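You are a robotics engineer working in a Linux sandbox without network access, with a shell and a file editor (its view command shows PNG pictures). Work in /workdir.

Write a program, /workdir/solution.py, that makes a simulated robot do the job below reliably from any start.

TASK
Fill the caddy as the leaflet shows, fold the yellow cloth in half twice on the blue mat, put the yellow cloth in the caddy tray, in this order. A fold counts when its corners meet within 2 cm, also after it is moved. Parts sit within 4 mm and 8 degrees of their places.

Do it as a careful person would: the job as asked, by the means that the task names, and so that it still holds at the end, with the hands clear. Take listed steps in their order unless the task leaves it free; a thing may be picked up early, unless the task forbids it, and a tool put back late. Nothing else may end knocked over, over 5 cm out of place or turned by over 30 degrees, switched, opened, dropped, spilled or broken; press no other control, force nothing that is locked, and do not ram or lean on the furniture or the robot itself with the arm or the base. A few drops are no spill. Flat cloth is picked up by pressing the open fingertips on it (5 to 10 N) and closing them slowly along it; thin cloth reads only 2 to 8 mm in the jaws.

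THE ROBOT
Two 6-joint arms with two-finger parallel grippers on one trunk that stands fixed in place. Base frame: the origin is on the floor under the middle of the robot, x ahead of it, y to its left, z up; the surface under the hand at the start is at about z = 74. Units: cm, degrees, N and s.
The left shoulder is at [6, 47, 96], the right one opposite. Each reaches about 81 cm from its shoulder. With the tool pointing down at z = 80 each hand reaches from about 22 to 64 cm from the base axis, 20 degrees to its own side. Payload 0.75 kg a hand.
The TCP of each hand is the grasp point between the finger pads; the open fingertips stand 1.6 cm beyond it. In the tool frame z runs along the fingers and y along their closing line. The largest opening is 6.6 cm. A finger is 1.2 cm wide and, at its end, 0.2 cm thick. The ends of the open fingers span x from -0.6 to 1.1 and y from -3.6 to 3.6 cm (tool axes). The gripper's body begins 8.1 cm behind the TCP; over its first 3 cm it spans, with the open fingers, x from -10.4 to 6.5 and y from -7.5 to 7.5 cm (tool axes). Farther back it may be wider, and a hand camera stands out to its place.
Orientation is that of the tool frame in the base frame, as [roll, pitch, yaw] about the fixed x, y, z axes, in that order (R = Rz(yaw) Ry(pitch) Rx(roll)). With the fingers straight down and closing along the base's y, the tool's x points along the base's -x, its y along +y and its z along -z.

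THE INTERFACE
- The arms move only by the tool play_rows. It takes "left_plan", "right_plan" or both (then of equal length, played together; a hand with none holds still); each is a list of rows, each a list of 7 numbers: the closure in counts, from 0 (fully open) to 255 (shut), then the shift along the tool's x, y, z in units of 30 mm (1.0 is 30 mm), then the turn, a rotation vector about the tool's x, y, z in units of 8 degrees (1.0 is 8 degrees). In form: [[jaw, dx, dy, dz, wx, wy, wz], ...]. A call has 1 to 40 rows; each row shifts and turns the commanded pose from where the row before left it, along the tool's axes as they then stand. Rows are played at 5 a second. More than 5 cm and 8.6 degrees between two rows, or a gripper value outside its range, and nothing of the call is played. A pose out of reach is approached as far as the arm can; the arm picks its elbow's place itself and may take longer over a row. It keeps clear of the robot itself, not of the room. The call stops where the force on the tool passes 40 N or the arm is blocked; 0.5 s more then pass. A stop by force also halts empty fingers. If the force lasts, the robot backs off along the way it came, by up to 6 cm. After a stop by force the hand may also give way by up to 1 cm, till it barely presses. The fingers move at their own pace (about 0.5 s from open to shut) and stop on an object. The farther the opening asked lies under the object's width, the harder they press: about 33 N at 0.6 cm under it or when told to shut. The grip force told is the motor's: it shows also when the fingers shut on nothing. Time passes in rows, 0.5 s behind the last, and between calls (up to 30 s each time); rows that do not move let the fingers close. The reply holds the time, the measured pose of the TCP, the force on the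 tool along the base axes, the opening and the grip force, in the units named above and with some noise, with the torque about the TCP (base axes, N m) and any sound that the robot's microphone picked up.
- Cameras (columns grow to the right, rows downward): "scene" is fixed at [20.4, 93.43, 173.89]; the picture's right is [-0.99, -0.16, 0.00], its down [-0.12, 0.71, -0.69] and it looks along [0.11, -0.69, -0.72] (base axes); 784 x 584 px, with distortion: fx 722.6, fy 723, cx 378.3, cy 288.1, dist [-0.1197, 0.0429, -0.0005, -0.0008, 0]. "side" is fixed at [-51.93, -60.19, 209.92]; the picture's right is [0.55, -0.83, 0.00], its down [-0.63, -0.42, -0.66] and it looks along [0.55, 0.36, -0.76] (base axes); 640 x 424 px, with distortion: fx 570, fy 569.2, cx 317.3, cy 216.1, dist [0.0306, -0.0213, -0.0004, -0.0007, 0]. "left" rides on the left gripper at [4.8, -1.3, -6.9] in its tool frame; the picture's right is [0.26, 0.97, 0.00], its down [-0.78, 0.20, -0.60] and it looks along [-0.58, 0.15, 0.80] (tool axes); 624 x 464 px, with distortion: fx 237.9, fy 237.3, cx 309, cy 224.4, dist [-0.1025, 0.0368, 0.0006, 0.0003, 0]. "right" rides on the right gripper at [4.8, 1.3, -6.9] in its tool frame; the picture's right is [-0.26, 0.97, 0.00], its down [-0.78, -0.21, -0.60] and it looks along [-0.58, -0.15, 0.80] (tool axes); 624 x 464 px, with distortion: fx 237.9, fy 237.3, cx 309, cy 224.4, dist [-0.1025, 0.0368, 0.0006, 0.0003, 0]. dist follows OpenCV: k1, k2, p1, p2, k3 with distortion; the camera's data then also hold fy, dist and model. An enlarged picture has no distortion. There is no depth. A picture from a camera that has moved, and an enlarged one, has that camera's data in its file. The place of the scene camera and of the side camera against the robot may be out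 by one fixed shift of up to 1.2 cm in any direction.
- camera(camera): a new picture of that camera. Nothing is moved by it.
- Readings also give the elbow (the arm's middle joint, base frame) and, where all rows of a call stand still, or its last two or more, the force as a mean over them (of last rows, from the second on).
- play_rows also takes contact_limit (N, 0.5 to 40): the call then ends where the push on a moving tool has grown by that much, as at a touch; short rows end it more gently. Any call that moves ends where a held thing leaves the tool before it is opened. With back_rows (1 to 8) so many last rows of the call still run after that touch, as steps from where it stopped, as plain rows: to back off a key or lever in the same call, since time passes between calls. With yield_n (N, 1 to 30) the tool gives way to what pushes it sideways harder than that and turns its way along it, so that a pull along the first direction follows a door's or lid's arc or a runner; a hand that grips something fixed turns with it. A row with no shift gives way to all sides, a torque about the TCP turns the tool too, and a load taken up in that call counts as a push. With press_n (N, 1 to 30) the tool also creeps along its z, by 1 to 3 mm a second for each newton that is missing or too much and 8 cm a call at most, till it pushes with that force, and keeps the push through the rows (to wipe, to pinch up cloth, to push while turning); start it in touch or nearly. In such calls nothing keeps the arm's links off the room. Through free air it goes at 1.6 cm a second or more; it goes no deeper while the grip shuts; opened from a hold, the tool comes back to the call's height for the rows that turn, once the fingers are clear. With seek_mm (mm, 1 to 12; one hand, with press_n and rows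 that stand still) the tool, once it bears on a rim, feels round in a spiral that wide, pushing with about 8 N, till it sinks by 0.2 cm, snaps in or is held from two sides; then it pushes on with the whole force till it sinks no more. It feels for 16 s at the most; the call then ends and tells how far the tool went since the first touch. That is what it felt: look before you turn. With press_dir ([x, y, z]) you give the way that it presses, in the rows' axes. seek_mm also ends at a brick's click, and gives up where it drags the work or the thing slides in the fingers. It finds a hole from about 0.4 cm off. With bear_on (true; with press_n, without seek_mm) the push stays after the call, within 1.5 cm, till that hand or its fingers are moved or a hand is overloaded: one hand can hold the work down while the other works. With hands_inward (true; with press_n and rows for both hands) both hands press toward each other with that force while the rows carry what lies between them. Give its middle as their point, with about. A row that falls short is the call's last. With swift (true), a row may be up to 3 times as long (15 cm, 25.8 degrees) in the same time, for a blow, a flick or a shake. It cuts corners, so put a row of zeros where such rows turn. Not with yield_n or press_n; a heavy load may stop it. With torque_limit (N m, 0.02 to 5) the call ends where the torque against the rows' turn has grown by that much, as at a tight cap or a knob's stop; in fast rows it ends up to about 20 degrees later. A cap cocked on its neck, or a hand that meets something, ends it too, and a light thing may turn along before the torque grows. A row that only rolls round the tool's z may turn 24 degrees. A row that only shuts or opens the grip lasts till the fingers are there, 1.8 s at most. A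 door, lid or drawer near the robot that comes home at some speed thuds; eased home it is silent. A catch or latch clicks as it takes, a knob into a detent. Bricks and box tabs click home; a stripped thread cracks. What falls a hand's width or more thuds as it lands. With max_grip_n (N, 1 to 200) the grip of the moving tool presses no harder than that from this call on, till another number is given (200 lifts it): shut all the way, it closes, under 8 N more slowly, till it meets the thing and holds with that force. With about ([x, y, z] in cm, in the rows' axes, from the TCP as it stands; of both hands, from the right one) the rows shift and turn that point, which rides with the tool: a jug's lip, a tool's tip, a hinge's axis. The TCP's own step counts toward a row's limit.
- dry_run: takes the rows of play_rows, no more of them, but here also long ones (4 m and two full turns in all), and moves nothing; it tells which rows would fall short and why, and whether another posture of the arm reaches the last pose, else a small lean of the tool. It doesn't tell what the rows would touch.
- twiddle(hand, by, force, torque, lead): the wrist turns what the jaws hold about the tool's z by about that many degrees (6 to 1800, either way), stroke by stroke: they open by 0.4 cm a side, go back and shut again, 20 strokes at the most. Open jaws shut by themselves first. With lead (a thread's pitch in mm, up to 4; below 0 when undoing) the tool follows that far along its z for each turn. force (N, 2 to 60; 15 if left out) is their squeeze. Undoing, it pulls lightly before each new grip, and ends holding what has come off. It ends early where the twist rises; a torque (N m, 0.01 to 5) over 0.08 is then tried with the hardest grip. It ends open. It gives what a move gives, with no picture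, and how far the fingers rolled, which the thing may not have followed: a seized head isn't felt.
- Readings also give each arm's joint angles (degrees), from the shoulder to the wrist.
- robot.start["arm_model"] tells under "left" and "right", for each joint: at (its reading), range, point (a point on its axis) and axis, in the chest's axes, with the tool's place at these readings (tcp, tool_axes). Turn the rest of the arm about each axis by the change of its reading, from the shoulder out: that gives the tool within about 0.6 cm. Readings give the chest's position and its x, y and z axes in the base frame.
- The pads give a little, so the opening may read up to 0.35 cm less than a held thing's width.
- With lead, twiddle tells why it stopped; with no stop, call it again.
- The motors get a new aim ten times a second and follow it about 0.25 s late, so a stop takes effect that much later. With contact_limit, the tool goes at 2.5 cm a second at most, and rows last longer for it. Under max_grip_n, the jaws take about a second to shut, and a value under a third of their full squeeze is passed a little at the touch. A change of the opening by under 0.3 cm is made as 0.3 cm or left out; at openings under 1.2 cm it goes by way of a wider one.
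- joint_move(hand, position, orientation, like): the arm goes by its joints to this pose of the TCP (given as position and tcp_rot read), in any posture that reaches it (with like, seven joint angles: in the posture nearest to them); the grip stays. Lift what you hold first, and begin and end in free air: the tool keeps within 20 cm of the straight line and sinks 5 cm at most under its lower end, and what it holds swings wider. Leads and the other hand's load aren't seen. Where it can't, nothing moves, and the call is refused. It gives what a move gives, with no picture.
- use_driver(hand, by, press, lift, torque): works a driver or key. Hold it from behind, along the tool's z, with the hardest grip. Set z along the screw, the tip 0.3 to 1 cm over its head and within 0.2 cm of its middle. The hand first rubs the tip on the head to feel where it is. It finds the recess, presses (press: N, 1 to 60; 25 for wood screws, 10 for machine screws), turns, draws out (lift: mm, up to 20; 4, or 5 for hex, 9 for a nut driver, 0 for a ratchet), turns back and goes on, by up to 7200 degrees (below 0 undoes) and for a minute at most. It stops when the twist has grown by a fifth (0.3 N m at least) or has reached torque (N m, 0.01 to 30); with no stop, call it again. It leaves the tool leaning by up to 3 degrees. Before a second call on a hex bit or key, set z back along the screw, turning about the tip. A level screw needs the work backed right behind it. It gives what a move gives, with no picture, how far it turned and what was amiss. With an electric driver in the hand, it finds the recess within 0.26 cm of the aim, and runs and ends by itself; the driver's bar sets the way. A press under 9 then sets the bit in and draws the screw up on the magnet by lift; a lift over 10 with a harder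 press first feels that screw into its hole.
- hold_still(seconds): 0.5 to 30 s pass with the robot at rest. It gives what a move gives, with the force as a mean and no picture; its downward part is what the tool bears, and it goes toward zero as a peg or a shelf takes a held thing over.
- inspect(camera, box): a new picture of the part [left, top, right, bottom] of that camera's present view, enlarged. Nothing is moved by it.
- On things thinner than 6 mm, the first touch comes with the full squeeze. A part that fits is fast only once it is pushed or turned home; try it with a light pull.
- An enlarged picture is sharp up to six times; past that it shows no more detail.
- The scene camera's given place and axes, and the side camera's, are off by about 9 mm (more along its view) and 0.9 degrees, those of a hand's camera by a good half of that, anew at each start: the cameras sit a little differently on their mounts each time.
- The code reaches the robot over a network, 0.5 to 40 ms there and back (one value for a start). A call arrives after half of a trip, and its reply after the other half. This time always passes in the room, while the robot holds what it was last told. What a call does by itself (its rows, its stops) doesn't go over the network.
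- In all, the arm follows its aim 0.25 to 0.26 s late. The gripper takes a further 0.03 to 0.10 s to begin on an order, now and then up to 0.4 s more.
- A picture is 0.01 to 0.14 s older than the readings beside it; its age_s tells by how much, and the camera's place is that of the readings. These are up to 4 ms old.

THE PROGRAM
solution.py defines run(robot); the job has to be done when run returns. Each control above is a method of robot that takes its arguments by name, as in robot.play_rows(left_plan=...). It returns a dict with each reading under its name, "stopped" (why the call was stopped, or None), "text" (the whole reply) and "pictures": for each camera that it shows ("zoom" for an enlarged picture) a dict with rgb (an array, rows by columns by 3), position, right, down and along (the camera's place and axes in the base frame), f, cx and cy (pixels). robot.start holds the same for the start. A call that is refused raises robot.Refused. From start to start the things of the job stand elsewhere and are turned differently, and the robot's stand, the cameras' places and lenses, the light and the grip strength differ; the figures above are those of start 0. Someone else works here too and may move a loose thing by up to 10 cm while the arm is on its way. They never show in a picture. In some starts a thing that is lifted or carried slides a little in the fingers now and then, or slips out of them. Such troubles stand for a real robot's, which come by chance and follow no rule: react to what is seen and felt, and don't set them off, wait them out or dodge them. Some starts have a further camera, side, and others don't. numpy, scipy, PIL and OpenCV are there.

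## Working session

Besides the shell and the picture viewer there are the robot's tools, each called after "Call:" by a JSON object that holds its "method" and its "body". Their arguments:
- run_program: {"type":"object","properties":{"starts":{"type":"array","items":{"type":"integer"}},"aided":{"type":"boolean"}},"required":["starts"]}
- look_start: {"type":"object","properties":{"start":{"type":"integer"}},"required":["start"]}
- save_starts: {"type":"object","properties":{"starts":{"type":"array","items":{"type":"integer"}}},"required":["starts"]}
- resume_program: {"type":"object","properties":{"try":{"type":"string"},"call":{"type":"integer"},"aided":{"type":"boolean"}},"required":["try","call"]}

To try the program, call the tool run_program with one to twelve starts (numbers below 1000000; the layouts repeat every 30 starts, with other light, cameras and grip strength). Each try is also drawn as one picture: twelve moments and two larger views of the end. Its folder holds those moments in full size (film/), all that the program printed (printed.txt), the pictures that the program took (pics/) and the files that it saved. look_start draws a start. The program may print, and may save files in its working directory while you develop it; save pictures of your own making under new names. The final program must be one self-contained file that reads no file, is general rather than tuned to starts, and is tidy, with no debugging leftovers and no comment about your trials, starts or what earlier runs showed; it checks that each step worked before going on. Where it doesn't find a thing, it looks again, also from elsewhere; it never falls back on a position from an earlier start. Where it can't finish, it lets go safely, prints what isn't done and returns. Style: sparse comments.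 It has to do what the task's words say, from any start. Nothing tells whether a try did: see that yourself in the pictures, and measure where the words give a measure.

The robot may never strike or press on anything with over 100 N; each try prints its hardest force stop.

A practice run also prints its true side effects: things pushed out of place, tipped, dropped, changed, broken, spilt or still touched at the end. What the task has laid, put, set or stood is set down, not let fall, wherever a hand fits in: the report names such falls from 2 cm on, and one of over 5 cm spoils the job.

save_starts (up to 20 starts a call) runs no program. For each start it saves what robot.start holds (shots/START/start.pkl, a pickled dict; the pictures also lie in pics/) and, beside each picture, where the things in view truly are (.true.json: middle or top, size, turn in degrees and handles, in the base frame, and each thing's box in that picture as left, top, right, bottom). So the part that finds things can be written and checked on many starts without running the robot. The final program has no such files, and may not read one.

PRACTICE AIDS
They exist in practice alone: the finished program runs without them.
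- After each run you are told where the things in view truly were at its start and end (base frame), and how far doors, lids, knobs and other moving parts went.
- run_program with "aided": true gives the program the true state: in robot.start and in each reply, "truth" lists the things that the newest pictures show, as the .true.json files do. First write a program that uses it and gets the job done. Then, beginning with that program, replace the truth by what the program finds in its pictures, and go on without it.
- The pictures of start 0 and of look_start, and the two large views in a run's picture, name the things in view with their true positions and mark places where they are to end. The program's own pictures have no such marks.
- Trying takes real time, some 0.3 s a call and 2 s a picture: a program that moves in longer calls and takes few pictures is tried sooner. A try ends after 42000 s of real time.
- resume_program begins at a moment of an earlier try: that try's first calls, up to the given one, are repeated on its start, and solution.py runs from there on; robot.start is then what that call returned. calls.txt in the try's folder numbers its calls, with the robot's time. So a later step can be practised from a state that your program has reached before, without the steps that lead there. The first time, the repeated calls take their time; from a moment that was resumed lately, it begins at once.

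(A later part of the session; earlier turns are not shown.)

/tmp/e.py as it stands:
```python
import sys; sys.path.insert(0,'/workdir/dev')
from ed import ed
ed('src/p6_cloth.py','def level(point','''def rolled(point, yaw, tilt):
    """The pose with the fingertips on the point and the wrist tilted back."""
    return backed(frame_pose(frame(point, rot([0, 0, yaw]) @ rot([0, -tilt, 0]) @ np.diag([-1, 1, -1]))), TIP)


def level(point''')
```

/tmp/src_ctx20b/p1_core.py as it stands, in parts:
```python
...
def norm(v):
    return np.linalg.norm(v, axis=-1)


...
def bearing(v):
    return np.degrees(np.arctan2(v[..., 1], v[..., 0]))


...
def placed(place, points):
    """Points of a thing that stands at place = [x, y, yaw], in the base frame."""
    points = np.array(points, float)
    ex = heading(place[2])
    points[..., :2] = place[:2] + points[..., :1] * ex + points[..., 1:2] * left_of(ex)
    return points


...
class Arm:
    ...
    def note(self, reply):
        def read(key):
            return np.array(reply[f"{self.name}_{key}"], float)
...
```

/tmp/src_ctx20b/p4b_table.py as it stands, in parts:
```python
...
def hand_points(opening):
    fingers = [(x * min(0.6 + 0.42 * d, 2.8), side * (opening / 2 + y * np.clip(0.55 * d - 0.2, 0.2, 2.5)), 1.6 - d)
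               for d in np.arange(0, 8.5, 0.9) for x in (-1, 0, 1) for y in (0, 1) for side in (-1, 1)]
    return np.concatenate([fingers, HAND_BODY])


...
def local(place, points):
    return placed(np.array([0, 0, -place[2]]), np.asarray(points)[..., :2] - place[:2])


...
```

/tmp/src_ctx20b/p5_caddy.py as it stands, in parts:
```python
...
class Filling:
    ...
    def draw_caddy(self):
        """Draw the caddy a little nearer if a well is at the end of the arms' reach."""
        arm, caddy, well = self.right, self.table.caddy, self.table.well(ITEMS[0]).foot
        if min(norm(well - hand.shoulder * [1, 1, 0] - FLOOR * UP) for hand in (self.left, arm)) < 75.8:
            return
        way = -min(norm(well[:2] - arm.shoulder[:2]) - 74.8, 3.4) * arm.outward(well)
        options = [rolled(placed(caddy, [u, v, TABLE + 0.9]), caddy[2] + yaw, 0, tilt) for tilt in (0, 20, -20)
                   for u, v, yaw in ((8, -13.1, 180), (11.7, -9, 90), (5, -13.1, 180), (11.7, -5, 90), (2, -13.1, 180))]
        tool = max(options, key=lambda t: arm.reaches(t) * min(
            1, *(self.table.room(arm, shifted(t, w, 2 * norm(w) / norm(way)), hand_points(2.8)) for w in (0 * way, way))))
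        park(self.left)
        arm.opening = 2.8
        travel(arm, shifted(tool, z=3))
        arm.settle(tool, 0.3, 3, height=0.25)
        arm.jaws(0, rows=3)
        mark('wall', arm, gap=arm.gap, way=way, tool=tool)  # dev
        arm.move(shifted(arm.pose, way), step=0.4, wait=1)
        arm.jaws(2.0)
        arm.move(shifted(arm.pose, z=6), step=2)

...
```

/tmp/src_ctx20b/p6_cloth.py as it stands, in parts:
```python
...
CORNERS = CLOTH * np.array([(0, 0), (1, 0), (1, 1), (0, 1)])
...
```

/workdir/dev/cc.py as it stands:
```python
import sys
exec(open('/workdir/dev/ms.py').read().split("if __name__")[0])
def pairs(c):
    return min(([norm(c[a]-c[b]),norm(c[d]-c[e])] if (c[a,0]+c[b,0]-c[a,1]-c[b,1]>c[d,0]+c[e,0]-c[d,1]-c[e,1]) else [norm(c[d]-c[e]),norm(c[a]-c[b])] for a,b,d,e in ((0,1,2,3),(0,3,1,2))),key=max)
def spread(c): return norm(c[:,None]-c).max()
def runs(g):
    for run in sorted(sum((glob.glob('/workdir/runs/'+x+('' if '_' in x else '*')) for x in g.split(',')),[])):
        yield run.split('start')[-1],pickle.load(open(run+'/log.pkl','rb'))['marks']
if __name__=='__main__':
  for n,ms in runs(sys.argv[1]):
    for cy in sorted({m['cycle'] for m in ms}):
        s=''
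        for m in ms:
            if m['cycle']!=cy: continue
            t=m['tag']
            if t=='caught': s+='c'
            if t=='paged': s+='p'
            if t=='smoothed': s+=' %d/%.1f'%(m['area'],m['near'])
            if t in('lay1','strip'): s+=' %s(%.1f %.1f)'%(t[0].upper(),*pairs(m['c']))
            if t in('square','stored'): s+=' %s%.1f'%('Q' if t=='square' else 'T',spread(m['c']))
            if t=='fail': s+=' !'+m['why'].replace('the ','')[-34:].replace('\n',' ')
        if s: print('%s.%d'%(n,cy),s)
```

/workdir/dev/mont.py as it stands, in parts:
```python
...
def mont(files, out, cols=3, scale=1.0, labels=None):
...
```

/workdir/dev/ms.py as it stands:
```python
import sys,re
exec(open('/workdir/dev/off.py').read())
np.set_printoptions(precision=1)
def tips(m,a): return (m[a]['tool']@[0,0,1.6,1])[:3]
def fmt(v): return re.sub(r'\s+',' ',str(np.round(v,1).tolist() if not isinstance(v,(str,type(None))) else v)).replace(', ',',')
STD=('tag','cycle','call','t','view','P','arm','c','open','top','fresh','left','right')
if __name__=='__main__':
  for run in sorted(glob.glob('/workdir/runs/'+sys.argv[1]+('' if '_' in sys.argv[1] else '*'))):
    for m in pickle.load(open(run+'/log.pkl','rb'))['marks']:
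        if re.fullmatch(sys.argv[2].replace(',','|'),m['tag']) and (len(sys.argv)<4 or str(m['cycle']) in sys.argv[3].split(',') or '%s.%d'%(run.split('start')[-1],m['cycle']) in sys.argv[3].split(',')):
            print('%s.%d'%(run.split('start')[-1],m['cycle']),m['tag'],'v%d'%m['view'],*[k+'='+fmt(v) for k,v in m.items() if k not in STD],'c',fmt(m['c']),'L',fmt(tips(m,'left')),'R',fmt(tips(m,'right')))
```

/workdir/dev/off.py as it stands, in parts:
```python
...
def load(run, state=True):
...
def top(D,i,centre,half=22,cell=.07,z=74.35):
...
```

View /workdir/view/a.png

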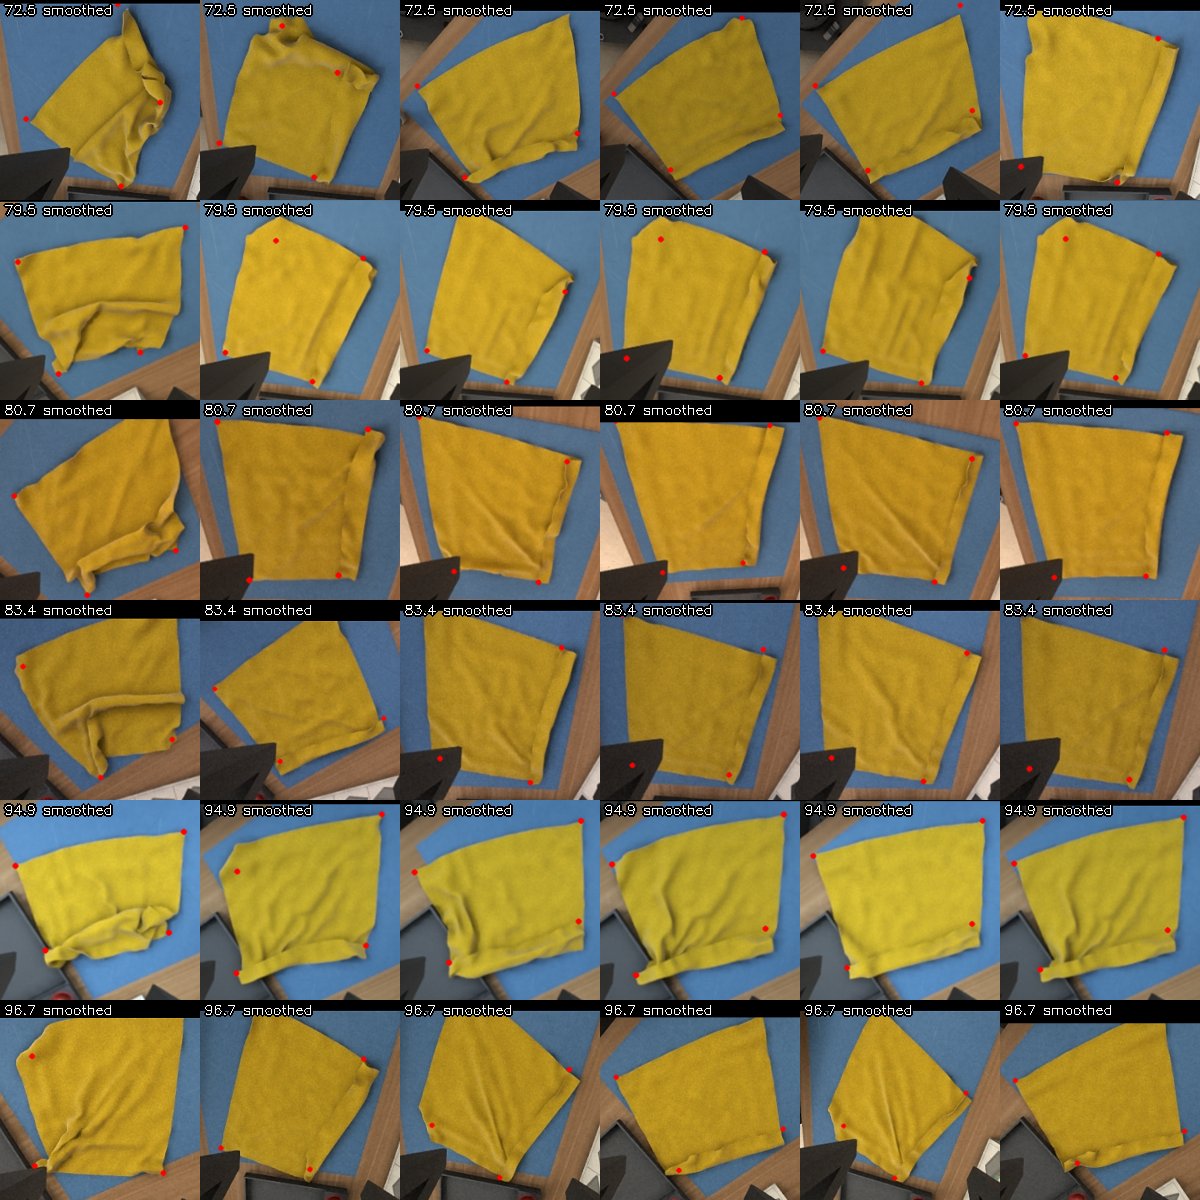

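```bash
cd /workdir && python3 /tmp/e.py && sed -i 's/caddy\[2\] + yaw, 0, tilt)/caddy[2] + yaw, tilt)/' src/p5_caddy.py; python3 dev/ms.py 125 short 72.1,72.3,74.1,80.6,81.1,83.3,89.2,91.3 | sed 's/ c \[.* L/ L/'; python3 dev/ms.py 125 hung 96.7,79.5 | cut -d' ' -f1,5-; python3 dev/tg.py 125 hung 6 79.5,80.7,96.7,94.9
```

```text
72.1 short v53 why=stopped in row 3 (right hand): the force on the tool passed its limit at 40 N (the readings are from after the stop); the commanded pose is now the measured one off=[[-5.5,-0.8,-16.2,-7.8,-21.6,-0.6],[-4.6,-3.0,-11.8,0.5,13.0,-39.6]] L [38.6,22.1,93.5] R [37.4,6.4,88.9]
72.3 short v117 why=stopped in row 3 (right hand): the force on the tool passed its limit at 40 N (the readings are from after the stop); the commanded pose is now the measured one off=[[-5.6,-0.8,-17.0,-8.0,-22.8,-0.2],[-4.1,-3.0,-12.3,0.5,13.4,-40.5]] L [39.0,22.7,93.0] R [37.3,6.4,88.0]
74.1 short v149 why=None off=[[1.9,0.0,-4.8,-25.9,-7.0,7.2],[1.4,0.1,-4.1,-34.9,13.7,-17.9]] L [18.0,8.2,82.8] R [18.5,-0.1,82.1]
80.6 short v264 why=stopped in row 5 (right hand): the force on the tool passed its limit at 42 N (the readings are from after the stop) (hand on the other arm); the commanded pose is now the measured one off=[[2.4,1.2,-0.7,2.2,-7.5,4.3],[2.7,-1.4,-1.3,0.7,7.2,-3.6]] L [37.9,13.6,90.3] R [37.8,-6.0,89.7]
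81.1 short v121 why=None off=[[2.1,0.1,-4.8,-31.7,-11.3,14.2],[1.3,0.1,-4.2,-35.0,14.1,-18.4]] L [17.9,9.9,82.8] R [18.7,1.6,82.1]
83.3 short v250 why=stopped in row 4 (right hand): the force on the tool passed its limit at 42 N (the readings are from after the stop) (hand on the other arm); the commanded pose is now the measured one off=[[2.3,1.3,0.9,2.9,-5.9,2.0],[2.9,-1.4,-0.2,0.4,4.4,0.6]] L [38.9,16.2,91.9] R [40.5,-3.4,90.8]
89.2 short v185 why=None off=[[2.2,0.1,-4.5,-28.0,-9.2,10.7],[1.9,0.1,-4.8,-35.0,13.6,-17.9]] L [18.5,9.8,82.1] R [18.7,2.2,82.4]
91.3 short v248 why=stopped in row 5 (left hand): the force on the tool passed its limit at 40 N (the readings are from after the stop); the commanded pose is now the measured one off=[[-2.3,-1.9,-5.6,-5.1,1.8,-0.8],[-1.2,1.9,1.9,-0.8,2.1,1.3]] L [46.6,9.5,80.1] R [48.5,6.1,77.8]
79.5 [[32.2,36.1,86.0],[31.2,9.5,82.8],[30.7,4.5,105.8],[33.5,27.7,99.7]] L [29.9,25.2,105.3] R [30.2,6.3,105.1]
79.5 [[29.0,31.4,102.3],[30.4,4.2,101.7],[33.2,4.7,78.3],[33.5,32.3,81.7]] L [29.6,29.3,103.9] R [30.1,5.9,103.6]
79.5 [[31.4,33.4,81.1],[28.5,5.5,78.7],[30.1,3.8,102.9],[30.0,28.8,104.5]] L [29.7,28.1,104.0] R [30.6,6.2,103.4]
79.5 [[28.6,31.5,102.8],[29.6,3.8,101.9],[33.6,3.7,78.4],[33.6,28.8,81.8]] L [29.9,29.2,103.9] R [30.2,5.7,103.7]
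79.5 [[33.9,34.1,81.7],[31.6,6.4,78.2],[30.7,3.7,101.7],[30.0,28.6,104.9]] L [29.8,28.1,104.2] R [30.0,5.9,103.6]
79.5 [[29.6,32.2,101.0],[28.9,3.9,102.5],[32.7,4.8,78.6],[33.4,30.3,83.3]] L [30.1,29.9,104.0] R [29.8,5.7,104.0]
79.5 [[33.0,34.4,81.4],[32.5,6.1,78.4],[30.5,4.2,101.8],[30.4,29.3,104.7]] L [30.1,28.6,104.1] R [30.0,5.7,103.8]
96.7 [[28.4,42.4,79.4],[27.2,16.0,82.7],[24.7,16.0,108.3],[26.7,41.6,104.5]] L [26.0,38.3,105.7] R [25.1,17.3,105.1]
96.7 [[25.9,41.6,102.9],[25.3,17.0,103.1],[21.0,12.6,81.6],[23.2,40.3,79.4]] L [26.1,39.4,103.6] R [25.3,17.0,103.8]
96.7 [[26.7,42.9,79.4],[25.6,16.1,79.6],[23.9,15.1,100.9],[25.4,42.4,102.2]] L [26.3,39.8,104.2] R [25.1,16.9,103.4]
96.7 [[25.4,40.8,102.4],[24.8,16.6,103.1],[25.5,12.5,80.0],[27.5,39.9,79.1]] L [26.1,38.3,104.1] R [24.9,17.2,103.9]
96.7 [[29.3,42.8,79.3],[27.7,17.5,80.0],[24.8,15.5,100.7],[24.7,41.6,102.0]] L [25.9,39.1,103.9] R [25.2,16.9,103.4]
96.7 [[25.7,40.7,102.1],[24.9,15.7,102.5],[24.1,11.3,79.6],[26.6,40.3,79.2]] L [26.1,38.5,104.2] R [25.0,17.0,103.3]
96.7 [[25.2,43.9,79.4],[26.5,17.6,80.0],[24.2,15.8,100.7],[25.0,42.5,102.3]] L [25.8,40.0,104.4] R [25.2,17.2,103.3]
28
```

View /workdir/view/a.png

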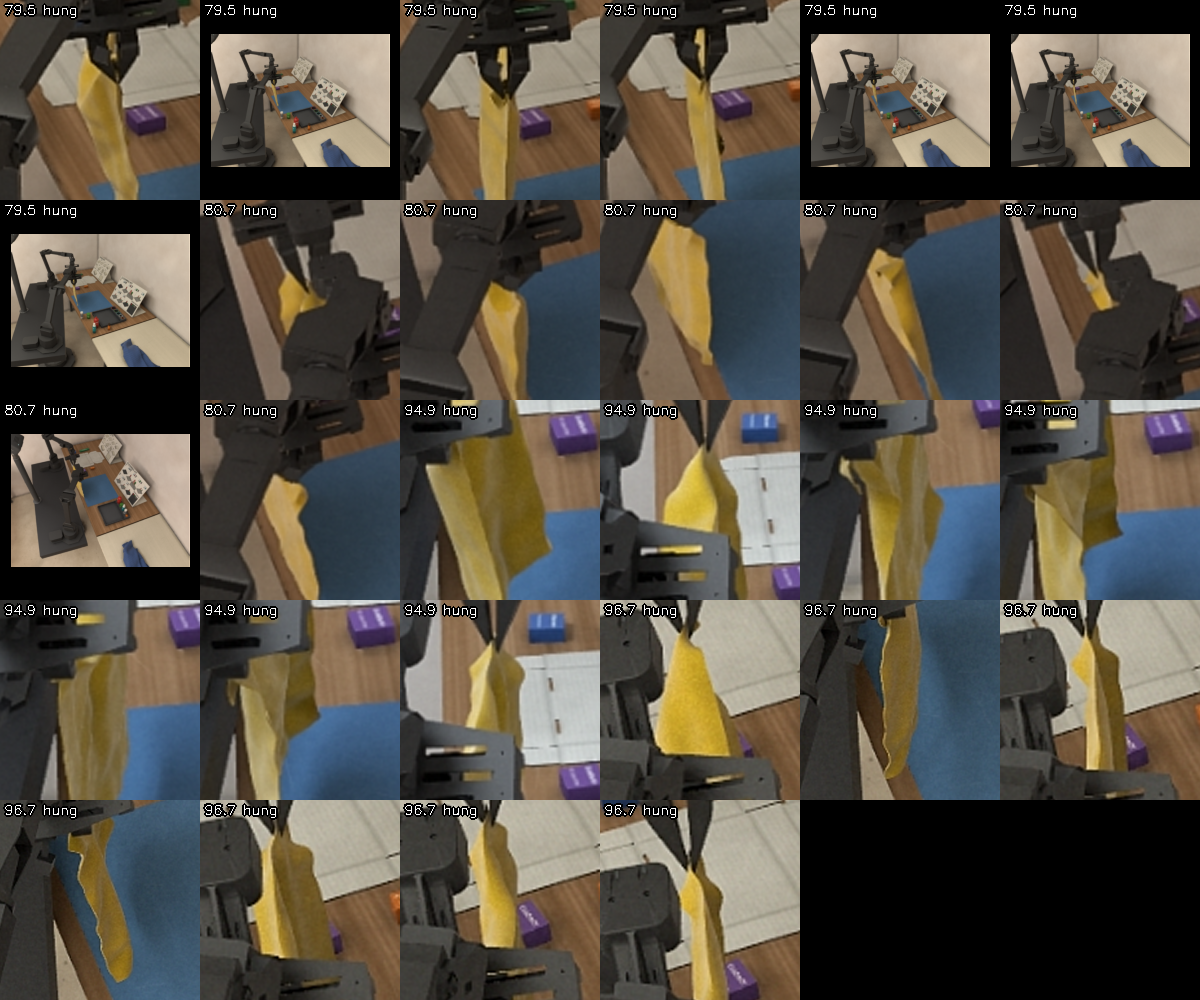

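```bash
cd /workdir && cat > dev/nc.py <<'E'
import sys
exec(open('/workdir/dev/cc.py').read().split("if __name__=='__main__':\n  for n")[0])
for n,ms in runs(sys.argv[1]):
    for cy in sorted({m['cycle'] for m in ms}):
        s='';cur=[]
        for m in ms:
            if m['cycle']!=cy: continue
            if m['tag']=='seen':
                r=[]
                for k in (0,3):
                    d=norm(m['c'][:,:2]-placed(m['place'],CORNERS[k])); r.append((d.argmin(),d.min(),m['lacks'][k]))
                cur.append(r)
            if m['tag']=='smoothed':
                s+=' |'+' '.join('%d:'%cur[0][k][0]+'>'.join('%.0f'%(c[k][1]*10) for i,c in enumerate(cur) if i==0 or abs(c[k][1]-cur[i-1][k][1])>.25) for k in (0,1)); cur=[]
            if m['tag']=='lay1': s+=' L(%.1f %.1f)'%tuple(pairs(m['c']))
        if s.count('|')>1: print('%s.%d'%(n,cy),s)
E
python3 dev/nc.py 125
```

```text
72.4  |1:66 2:8 |0:6 3:8 |1:79 2:13
72.5  |3:37 2:46 |0:31 1:67 |3:5 2:8 |0:4 1:27>24 |3:4 2:10 |0:7 1:16>20
72.7  |1:30 0:30 |2:9 3:16 |1:114 0:29 |2:4 3:6 |1:110 0:20 |2:24>14 3:12
74.1  |0:102 3:51 |1:42 2:18 |0:4 3:8 |1:8 2:2 |0:5 3:5 L(4.9 1.2)
79.1  |3:11 2:12>9 |0:9 1:6 L(0.3 1.1)
79.3  |0:11 1:3 |3:9 2:5 L(2.4 1.1)
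79.5  |1:42>13 0:6>3 |2:6 3:60 |1:10 0:4 |2:6 3:55>59 |1:6 0:36 |2:4 3:55>60
80.7  |1:23>14 2:2 |0:7 3:13>10 |1:58 2:18 |0:3 3:8 |1:17 2:5 |0:3 3:6
81.1  |1:46 0:19 |2:6 3:7 |1:12 0:2 L(2.0 3.9)
83.1  |3:13>15 2:30>55 |0:4 1:39 |3:6 2:3 |0:6 1:5 L(0.4 1.1)
83.2  |2:10 3:3 |1:11 0:4 |2:4 3:4 L(0.6 0.6)
83.4  |1:41 2:7 |0:5 3:6 |1:27 2:6 |0:2 3:4 |1:24>27 2:5 |0:2 3:3
88.1  |0:26 3:130 |1:54 2:79
89.1  |3:72 2:80 |0:6 1:69 |3:7 2:5 |0:2 1:4>7
89.2  |1:51 2:58 |0:4 3:4 |1:7 2:2 L(6.0 13.1)
91.1  |1:56 0:9 |2:1 3:5 |1:28>18 0:3 |2:2 3:1 |1:13>9 0:2 |2:2 3:2 L(0.3 0.6)
91.2  |0:6 1:27 |3:5 2:11>6 |0:1 1:1 L(0.5 0.6)
91.3  |0:7 3:19 |1:4 2:2 |0:3 3:5
94.9  |2:9 1:9 |3:77 0:16 |2:17 1:7 |3:39 0:9 |2:5 1:5 |3:38 0:11
96.3  |2:67 3:107 |1:138 0:3
96.5  |1:106 0:7 |2:8 3:8 |1:34 0:7 |2:31 3:28 |1:66 0:9 |2:56 3:51
96.7  |1:79 0:8 |2:3 3:2 |1:68 0:6 |2:5 3:3 |1:81 0:4 |2:4 3:4
98.1  |0:100 3:58 |1:7 2:35 |0:68 3:13 |1:158 2:41
98.7  |0:98 1:73 |3:24 2:2 |0:64 1:40 |3:22 2:2 |0:9 1:9 |3:7 2:47
```

```bash
cd /workdir && cat > dev/hg.py <<'E'
import sys
exec(open('/workdir/dev/cc.py').read().split("if __name__=='__main__':\n  for n")[0])
rows=[]
for n,ms in runs(sys.argv[1]):
    h=None;prev=None;cy=None
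    for m in ms:
        if m['cycle']!=cy: cy=m['cycle']; prev=None
        if m['tag']=='hung': h=m
        if m['tag']=='smoothed': prev=m['near']
        if m['tag']=='seen' and h is not None:
            if prev is not None and prev<1.5:
                L,R=tips(h,'left'),tips(h,'right'); pl=np.r_[R[:2],bearing(L-R)-90]; c=np.c_[local(pl,h['c']),h['c'][:,2]]
                lo=np.argsort(c[:,2])[:2]; s=lo[lo%2==1]; t=lo[lo%2==0]
                if len(s)==1:
                    s,t=s[0],t[0]; e=norm(placed(m['place'],CORNERS[[0,3]])-m['c'][s,:2])
                    rows.append((e.min(),'%s.%d %d%s e%.1f dx%.1f w%.1f dz%.1f span%.1f'%(n,cy,s,'RL'[e.argmin()],e.min(),c[s,0]-c[t,0],abs(c[s,1]-c[t,1]),c[s,2]-c[t,2],norm(L-R))))
            h=None
for i,r in enumerate(sorted(rows)): print(r[1],end='\n' if i%2 else ' | ')
E
python3 dev/hg.py 125
```

```text
91.2 1L e0.1 dx-0.6 w29.2 dz0.9 span23.5 | 91.1 3L e0.2 dx0.5 w28.3 dz0.7 span23.0
89.1 1L e0.4 dx-0.6 w27.3 dz0.4 span22.2 | 83.2 3L e0.4 dx0.6 w28.8 dz0.4 span23.1
91.3 3L e0.5 dx-0.5 w28.8 dz0.6 span23.8 | 74.1 3L e0.5 dx-0.5 w28.5 dz0.6 span23.6
83.1 1L e0.5 dx-1.8 w28.5 dz0.2 span23.7 | 79.1 1L e0.6 dx0.3 w29.2 dz-0.2 span24.4
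98.7 3R e0.7 dx-1.8 w27.6 dz-4.4 span21.0 | 89.2 1R e0.7 dx0.6 w28.6 dz-3.0 span22.8
74.1 1R e0.8 dx1.9 w28.0 dz-0.5 span23.0 | 79.3 3R e0.9 dx-0.0 w28.2 dz-2.2 span23.5
83.2 1R e1.1 dx4.0 w28.1 dz2.4 span24.1 | 81.1 1R e1.2 dx-1.0 w28.7 dz-0.4 span24.0
91.1 1R e1.3 dx1.4 w29.0 dz0.1 span23.0 | 72.5 1L e1.6 dx-0.8 w27.3 dz-0.7 span22.6
80.7 1R e1.7 dx-0.3 w27.7 dz-0.2 span22.8 | 83.4 1R e2.4 dx-1.9 w26.8 dz0.5 span23.8
72.5 1L e2.7 dx0.6 w27.3 dz1.2 span24.2 | 83.4 1R e2.7 dx-1.1 w26.2 dz0.0 span22.5
91.1 1R e2.8 dx-1.6 w28.2 dz0.9 span23.0 | 96.5 1R e3.4 dx2.9 w28.3 dz0.3 span22.4
94.9 3R e3.8 dx1.9 w26.9 dz-1.2 span23.4 | 79.5 3L e5.5 dx0.3 w25.1 dz3.4 span23.5
80.7 1R e5.8 dx-0.2 w26.8 dz-0.3 span22.2 | 96.5 1R e6.6 dx-1.4 w28.7 dz-0.3 span22.7
96.7 1R e6.8 dx0.4 w26.8 dz0.2 span22.9 | 72.4 1R e7.9 dx-0.7 w23.7 dz1.8 span22.3
96.7 1R e8.1 dx-0.8 w25.3 dz0.7 span22.3 | 
```

```bash
cd /workdir && cat > dev/fh.py <<'E'
import sys
exec(open('/workdir/dev/cc.py').read().split("if __name__=='__main__':\n  for n")[0])
rows=[]
for n,ms in runs(sys.argv[1]):
    h=None;p=None
    for m in ms:
        if m['tag']=='pinched': q=m
        if m['tag']=='paged': p=q;h=None
        if m['tag']=='hung' and p is not None and h is None: h=m
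        if m['tag']=='seen' and h is not None and p is not None:
            L,R=tips(h,'left'),tips(h,'right'); dl,dr=norm(h['c']-L),norm(h['c']-R)
            rows.append((m['area'],'%s.%d a%d R%d:%.0f L%d:%.0f,%.0f s%.0f ap%g o%.1f'%(n,m['cycle'],m['area'],dr.argmin(),dr.min(),dl.argmin(),*np.sort(dl)[:2],norm(L-R),m['P']['apex'],p['opening'])))
            p=h=None
for i,r in enumerate(sorted(rows)): print(r[1],end='\n' if i%2 else ' | ')
E
python3 dev/fh.py 125; python3 dev/ms.py 125 length,trail 88.2,88.3,88.4,88.5,88.7,88.9,72.6,80.5,98.6 | sed 's/ c \[.*//; s/ v[0-9]*//; s/length length=//' | tr '\n' ' '
```

```text
80.3 a33 R1:2 L0:5,7 s21 ap5 o3.1 | 96.4 a34 R2:1 L1:7,8 s20 ap5 o3.4
79.4 a36 R2:2 L1:3,7 s20 ap5 o3.1 | 72.2 a38 R2:2 L1:6,6 s20 ap5 o3.1
98.4 a38 R0:3 L3:7,7 s19 ap5 o3.1 | 83.5 a44 R0:3 L1:5,6 s19 ap5 o3.1
94.3 a45 R2:3 L1:2,3 s20 ap2 o2.8 | 94.2 a46 R2:3 L1:4,5 s18 ap5 o3.8
80.8 a50 R0:4 L1:1,4 s22 ap2 o3.1 | 98.5 a54 R0:3 L3:8,20 s20 ap5 o3.4
81.1 a55 R2:3 L3:5,22 s20 ap5 o3.1 | 88.8 a56 R0:3 L1:3,22 s20 ap2 o2.8
94.4 a56 R2:3 L3:5,22 s19 ap5 o3.1 | 80.2 a57 R0:3 L1:7,20 s18 ap5 o3.1
72.5 a57 R0:2 L1:7,20 s19 ap5 o3.1 | 96.2 a59 R0:2 L3:3,21 s20 ap2 o2.8
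94.1 a59 R2:5 L3:4,24 s19 ap2 o3.1 | 98.2 a61 R0:3 L1:7,22 s20 ap5 o3.1
94.9 a62 R3:2 L0:3,24 s23 ap2 o2.8 | 91.2 a62 R3:2 L2:4,23 s21 ap2 o3.1
83.3 a64 R3:2 L2:7,20 s18 ap5 o2.8 | 91.4 a65 R0:2 L3:4,24 s22 ap2 o3.1
96.3 a67 R1:2 L0:4,22 s21 ap5 o2.8 | 79.5 a68 R2:2 L3:7,21 s19 ap5 o2.8
98.7 a68 R3:5 L2:3,21 s19 ap2 o2.8 | 96.6 a68 R2:3 L3:6,22 s19 ap5 o2.8
80.6 a69 R3:2 L2:5,21 s20 ap2 o2.8 | 88.6 a69 R2:2 L3:1,21 s19 ap2 o2.8
98.1 a70 R1:4 L2:3,23 s21 ap2 o3.4 | 80.7 a72 R0:4 L3:7,20 s20 ap5 o2.8
96.1 a72 R0:3 L3:5,22 s19 ap5 o3.1 | 98.3 a73 R0:2 L1:3,24 s23 ap2 o2.8
88.1 a73 R1:2 L2:5,20 s20 ap5 o2.8 | 83.4 a74 R0:2 L3:4,22 s20 ap5 o2.8
89.1 a74 R0:2 L1:5,23 s21 ap5 o2.8 | 74.1 a76 R1:3 L2:3,22 s20 ap2 o3.1
96.5 a77 R2:2 L3:3,23 s21 ap2 o3.1 | 72.7 a79 R2:4 L3:5,20 s21 ap2 o2.8
83.2 a80 R1:1 L0:4,24 s22 ap2 o2.8 | 72.4 a81 R0:2 L3:5,22 s20 ap5 o2.8
89.2 a82 R0:2 L3:3,24 s22 ap2 o2.8 | 83.1 a84 R0:1 L1:1,25 s24 ap2 o2.8
96.7 a84 R2:3 L3:4,22 s21 ap2 o3.1 | 91.1 a85 R2:4 L3:3,22 s22 ap2 o2.8
79.1 a86 R0:2 L1:3,24 s22 ap2 o2.8 | 79.3 a90 R3:3 L2:4,23 s22 ap2 o2.8
91.3 a91 R1:2 L2:3,24 s22 ap2 o2.8 | 72.6 31.5 72.6 31.6 72.6 32.4 72.6 32.9 72.6 32.7 80.5 28.4 80.5 28.3 80.5 32.2 80.5 31.7 80.5 32.7 88.2 26.3 88.2 30.6 88.2 29.5 88.2 33.2 88.2 trail spot=[53.3,25.0] wide=8.3 far=18.0 88.3 32.0 88.3 32.9 88.3 31.7 88.3 32.1 88.3 32.5 88.4 30.3 88.4 31.3 88.4 30.5 88.4 31.0 88.4 31.2 88.5 32.2 88.5 29.0 88.5 31.9 88.5 29.7 88.5 33.9 88.5 trail spot=[50.8,26.5] wide=11.8 far=17.4 88.7 32.4 88.7 34.4 88.7 trail spot=[52.6,26.7] wide=10.2 far=18.5 88.9 34.3 88.9 33.5 88.9 trail spot=[50.4,26.7] wide=10.4 far=17.3 98.6 36.5 98.6 30.8 98.6 32.6 98.6 31.6 98.6 35.8 98.6 trail spot=[41.8,32.8] wide=8.7 far=18.4 
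```

```bash
cd /workdir && cat > dev/ct.py <<'E'
import sys
exec(open('/workdir/dev/cc.py').read().split("if __name__=='__main__':\n  for n")[0])
for n,ms in runs(sys.argv[1]):
    for cy in sorted({m['cycle'] for m in ms}):
        s=''
        for m in ms:
            if m['cycle']!=cy: continue
            if m['tag']=='length': l=m['length']
            if m['tag']=='caught':
                a=m['arm']; b='left' if a=='right' else 'right'; dl,dr=norm(m['c']-tips(m,b)),norm(m['c']-tips(m,a))
                s+=('' if s else '%d:%.0f'%(dl.argmin(),dl.min()))+' (%.0f) %d:%.0f/%.0f'%(l,dr.argmin(),dr.min(),m['gap'])
        if s and (len(sys.argv)<3 or n in sys.argv[2].split(',')): print('%s.%d'%(n,cy),s)
E
python3 dev/ct.py 125 88,72,80,98,91
```

```text
72.1 1:6 (22) 3:3/2 (31) 0:3/2 (34) 2:4/2
72.2 0:4 (34) 2:2/2 (35) 0:3/2
72.3 0:5 (32) 2:3/2 (34) 0:4/2
72.4 2:4 (32) 0:2/2 (35) 2:5/1
72.5 2:5 (29) 0:2/2 (37) 2:3/2
72.6 2:5 (31) 0:4/2 (32) 2:4/2 (32) 0:1/0 (33) 2:4/1 (33) 0:1/0
72.7 0:5 (28) 2:3/2 (35) 0:4/2
80.1 0:12 (26) 3:3/2 (35) 0:3/2
80.2 2:3 (31) 0:4/1 (35) 2:3/1
80.3 3:6 (29) 1:3/2 (33) 3:3/1 (34) 1:2/2
80.4 3:4 (30) 1:3/2 (34) 3:3/0
80.5 3:4 (28) 1:7/0 (28) 3:3/0 (32) 1:5/0 (32) 3:3/0 (33) 1:4/1
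80.6 1:3 (33) 3:2/2 (34) 1:2/2
80.7 2:4 (32) 0:4/0 (34) 2:2/2
80.8 2:4 (31) 0:2/2 (26) 2:3/2 (36) 0:4/2
88.1 3:5 (33) 1:2/2 (33) 3:2/2
88.2 2:5 (26) 0:1/3 (31) 2:3/1 (29) 0:3/2 (33) 2:2/2
88.3 2:4 (32) 0:3/2 (33) 2:4/2 (32) 0:3/2 (32) 2:5/1 (32) 0:3/2
88.4 2:2 (30) 0:3/2 (31) 2:4/0 (31) 0:4/2 (31) 2:3/2 (31) 0:3/1
88.5 0:5 (32) 2:5/1 (29) 0:4/2 (32) 2:3/0 (30) 0:2/2 (34) 2:3/2
88.6 0:5 (31) 2:2/2 (34) 0:3/1
88.7 0:4 (32) 2:3/8 (34) 0:4/1
88.8 2:4 (33) 0:4/0 (32) 2:3/1 (35) 0:3/2
88.9 2:4 (34) 0:2/1 (33) 2:4/1
88.10 2:4 (32) 0:3/2 (33) 2:3/1
91.1 0:5 (30) 2:2/2 (32) 0:3/2 (33) 2:4/2
91.2 1:4 (32) 3:2/2 (34) 1:4/6
91.3 3:10 (26) 1:2/2 (35) 3:3/1
91.4 2:4 (35) 0:3/2 (35) 2:4/0
98.1 3:4 (29) 1:4/2 (34) 3:1/2
98.2 2:2 (34) 0:3/2 (35) 2:3/2
98.3 2:3 (32) 0:2/2 (36) 2:4/1
98.4 2:2 (30) 0:4/2 (31) 2:2/2 (32) 0:3/2
98.5 2:4 (31) 0:3/2 (36) 2:4/2
98.6 1:3 (37) 3:4/4 (31) 1:3/0 (33) 3:4/3 (32) 1:2/2 (36) 3:4/3
98.7 1:3 (33) 3:5/2 (33) 1:2/0
```

```bash
cd /workdir && cat > /tmp/q.py <<'E'
import sys
exec(open('/workdir/dev/cc.py').read().split("if __name__=='__main__':\n  for n")[0])
ims=[];tags=[]
for n,ms in runs('125'):
    for a,m in zip(ms,ms[1:]):
        if m['tag']=='fail' and 'right hand does not reach' in m['why']:
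            D=load('125_start'+n); b=D['state']['bench']; ce=placed(b,[12,12]); im=top(D,a['view'],ce,28,.187)
            for p in placed(b,CORNERS): cv2.circle(im,(int((ce[1]-p[1]+28)/.187),int((ce[0]-p[0]+28)/.187)),3,(255,255,255),1)
            ims.append(im); tags.append('%s.%d'%(n,m['cycle']))
mont(ims,'/workdir/view/a.png',4,1,tags)
E
python3 /tmp/q.py; python3 dev/ms.py 125 end,under 74.1,81.1,89.2,83.2,91.1
```

```text
74.1 end v147 ys=[-3.4,11.4] xs=[20.3,20.4] c [[19.5,-3.8,82.4],[16.7,-0.1,83.8],[-9.8,-3.3,83.4],[-9.4,-3.3,84.3]] L [26.3,25.8,102.4] R [19.7,-2.4,90.4]
74.1 under v148 c [[19.5,-3.8,82.4],[16.7,-0.1,83.8],[-9.8,-3.3,83.4],[-9.4,-3.3,84.3]] L [17.9,8.2,82.1] R [18.5,-0.1,82.1]
81.1 end v119 ys=[-1.8,13.1] xs=[18.8,20.3] c [[-7.1,-5.7,83.4],[20.3,-0.9,80.2],[18.8,-0.4,80.8],[-8.9,-1.7,83.7]] L [25.9,25.9,102.7] R [17.9,-2.1,90.6]
81.1 under v120 c [[-7.1,-5.7,83.4],[20.3,-0.9,80.2],[18.8,-0.4,80.8],[-8.9,-1.7,83.7]] L [18.0,9.8,82.1] R [18.7,1.6,81.8]
83.2 end v200 ys=[-3.8,10.4] xs=[19.7,20.3] c [[-8.9,-4.4,83.4],[19.2,-3.2,80.7],[19.9,-4.2,81.4],[-8.8,-4.7,83.4]] L [26.1,26.3,102.4] R [18.8,-3.0,90.7]
83.2 under v201 c [[-8.9,-4.4,83.4],[19.2,-3.2,80.7],[19.9,-4.2,81.4],[-8.8,-4.7,83.4]] L [17.8,7.3,81.9] R [17.9,-0.6,81.9]
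89.2 end v183 ys=[-1.2,12.8] xs=[18.2,18.7] c [[17.6,5.1,80.1],[19.5,-0.7,80.2],[-7.5,-3.9,83.6],[-4.5,12.0,83.4]] L [26.0,26.0,102.4] R [18.1,1.3,90.3]
89.2 under v184 c [[17.6,5.1,80.1],[19.5,-0.7,80.2],[-7.5,-3.9,83.6],[-4.5,12.0,83.4]] L [18.5,9.8,82.1] R [18.8,2.1,82.2]
91.1 end v110 ys=[-0.3,13.8] xs=[20.0,19.4] c [[-9.0,-2.9,83.8],[19.8,0.0,81.8],[20.0,-0.2,81.9],[-8.9,-2.8,83.9]] L [26.2,25.9,102.6] R [20.3,1.2,90.6]
91.1 under v111 c [[-9.0,-2.9,83.8],[19.8,0.0,81.8],[20.0,-0.2,81.9],[-8.9,-2.8,83.9]] L [17.9,10.7,82.1] R [17.8,2.9,82.1]
```

View /workdir/view/a.png

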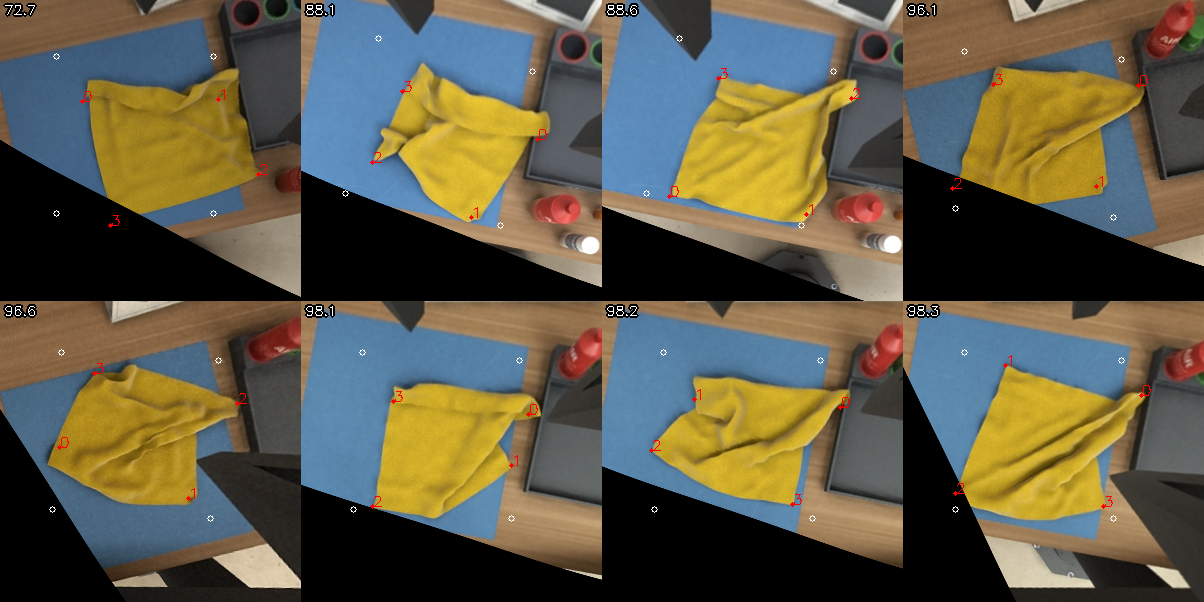

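```bash
cd /workdir && for n in 74 83 91; do grep -A6 -m1 "MARK end" runs/125_start$n/log.txt | grep -v "MARK\|^ " | cut -c1-330; done; cat > /tmp/q.py <<'E'
import sys
exec(open('/workdir/dev/cc.py').read().split("if __name__=='__main__':\n  for n")[0])
for n,ms in runs('125'):
    for m in ms:
        if m['tag']=='under':
            D=load('125_start'+n); r=D['views'][m['view']]['reply']; s=n
            for a in D['arms'].values():
                a.note(r); p=hand_points(6.6); 
                for M in (a.reading,a.tool):
                    w=p@M[:3,:3].T+M[:3,3]; d=np.hypot(np.maximum(w[:,0]-17.5,0),np.maximum(np.maximum(w[:,2]-83,81-w[:,2]),0)); s+=' %.1f'%d.min()+(fmt(p[d.argmin()]) if M is a.reading else '')
                s+=' d'+fmt((a.tool-a.reading)[:3,3])
            print(s)
E
python3 /tmp/q.py
```

```text
[519 855 1419] TEXT right hand out of reach, approached as far as the arm can: row 9 (row 9: the arm would meet the robot's body; short by 0.5 cm and 0.0 degrees) | left joints allow a turn about the tool's z of: [90.0, 0.0] | right joints allow a turn about the tool's z of: [0.0, -80.0]
[521 856 1422] TEXT right hand out of reach, approached as far as the arm can: row 1 (row 1: the arm would meet the robot's body; short by 0.7 cm and 0.0 degrees) | left joints allow a turn about the tool's z of: [100.0, -10.0] | right joints allow a turn about the tool's z of: [0.0, -80.0]
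[524 856 1426] TEXT right hand out of reach, approached as far as the arm can: row 1 (row 1: the arm would meet the robot's body; short by 3.0 cm and 1.0 degrees) | right joints allow a turn about the tool's z of: [0.0, -90.0]
74 1.6[-1.0,-3.3,0.7] 1.9 d[0.4,-0.0,-0.1] 1.9[-0.6,3.3,1.6] 2.2 d[0.8,0.7,0.2]
79 1.9[0.6,3.3,1.6] 2.0 d[0.4,-0.4,0.3] 1.3[-0.6,3.3,1.6] 2.0 d[-0.0,-0.7,0.9]
79 2.0[0.6,3.3,1.6] 1.9 d[0.4,-0.4,0.3] 1.0[0.0,3.3,1.6] 2.0 d[0.0,-0.8,0.9]
81 2.0[-1.0,-3.3,0.7] 2.0 d[0.1,-0.0,0.0] 0.9[-0.6,3.3,1.6] 2.2 d[1.1,0.4,0.9]
83 1.5[-0.6,-3.3,1.6] 1.9 d[-0.8,-0.3,-0.7] 2.0[0.0,3.3,1.6] 2.0 d[-0.2,-0.7,0.2]
83 1.7[-0.6,-3.3,1.6] 1.9 d[-0.8,-0.3,-0.7] 1.9[0.0,3.3,1.6] 2.0 d[-0.3,-0.7,0.3]
89 1.6[0.6,3.3,1.6] 2.2 d[1.3,-0.8,0.5] 0.8[-0.6,3.3,1.6] 2.3 d[1.2,-0.2,1.3]
91 1.9[-0.6,-3.3,1.6] 1.9 d[-0.3,0.2,-0.2] 1.7[0.6,-3.3,1.6] 1.8 d[-0.5,0.1,-0.3]
91 1.9[-0.6,-3.3,1.6] 1.9 d[-0.3,0.2,-0.2] 1.8[0.6,-3.3,1.6] 1.9 d[-0.5,0.1,-0.3]
```

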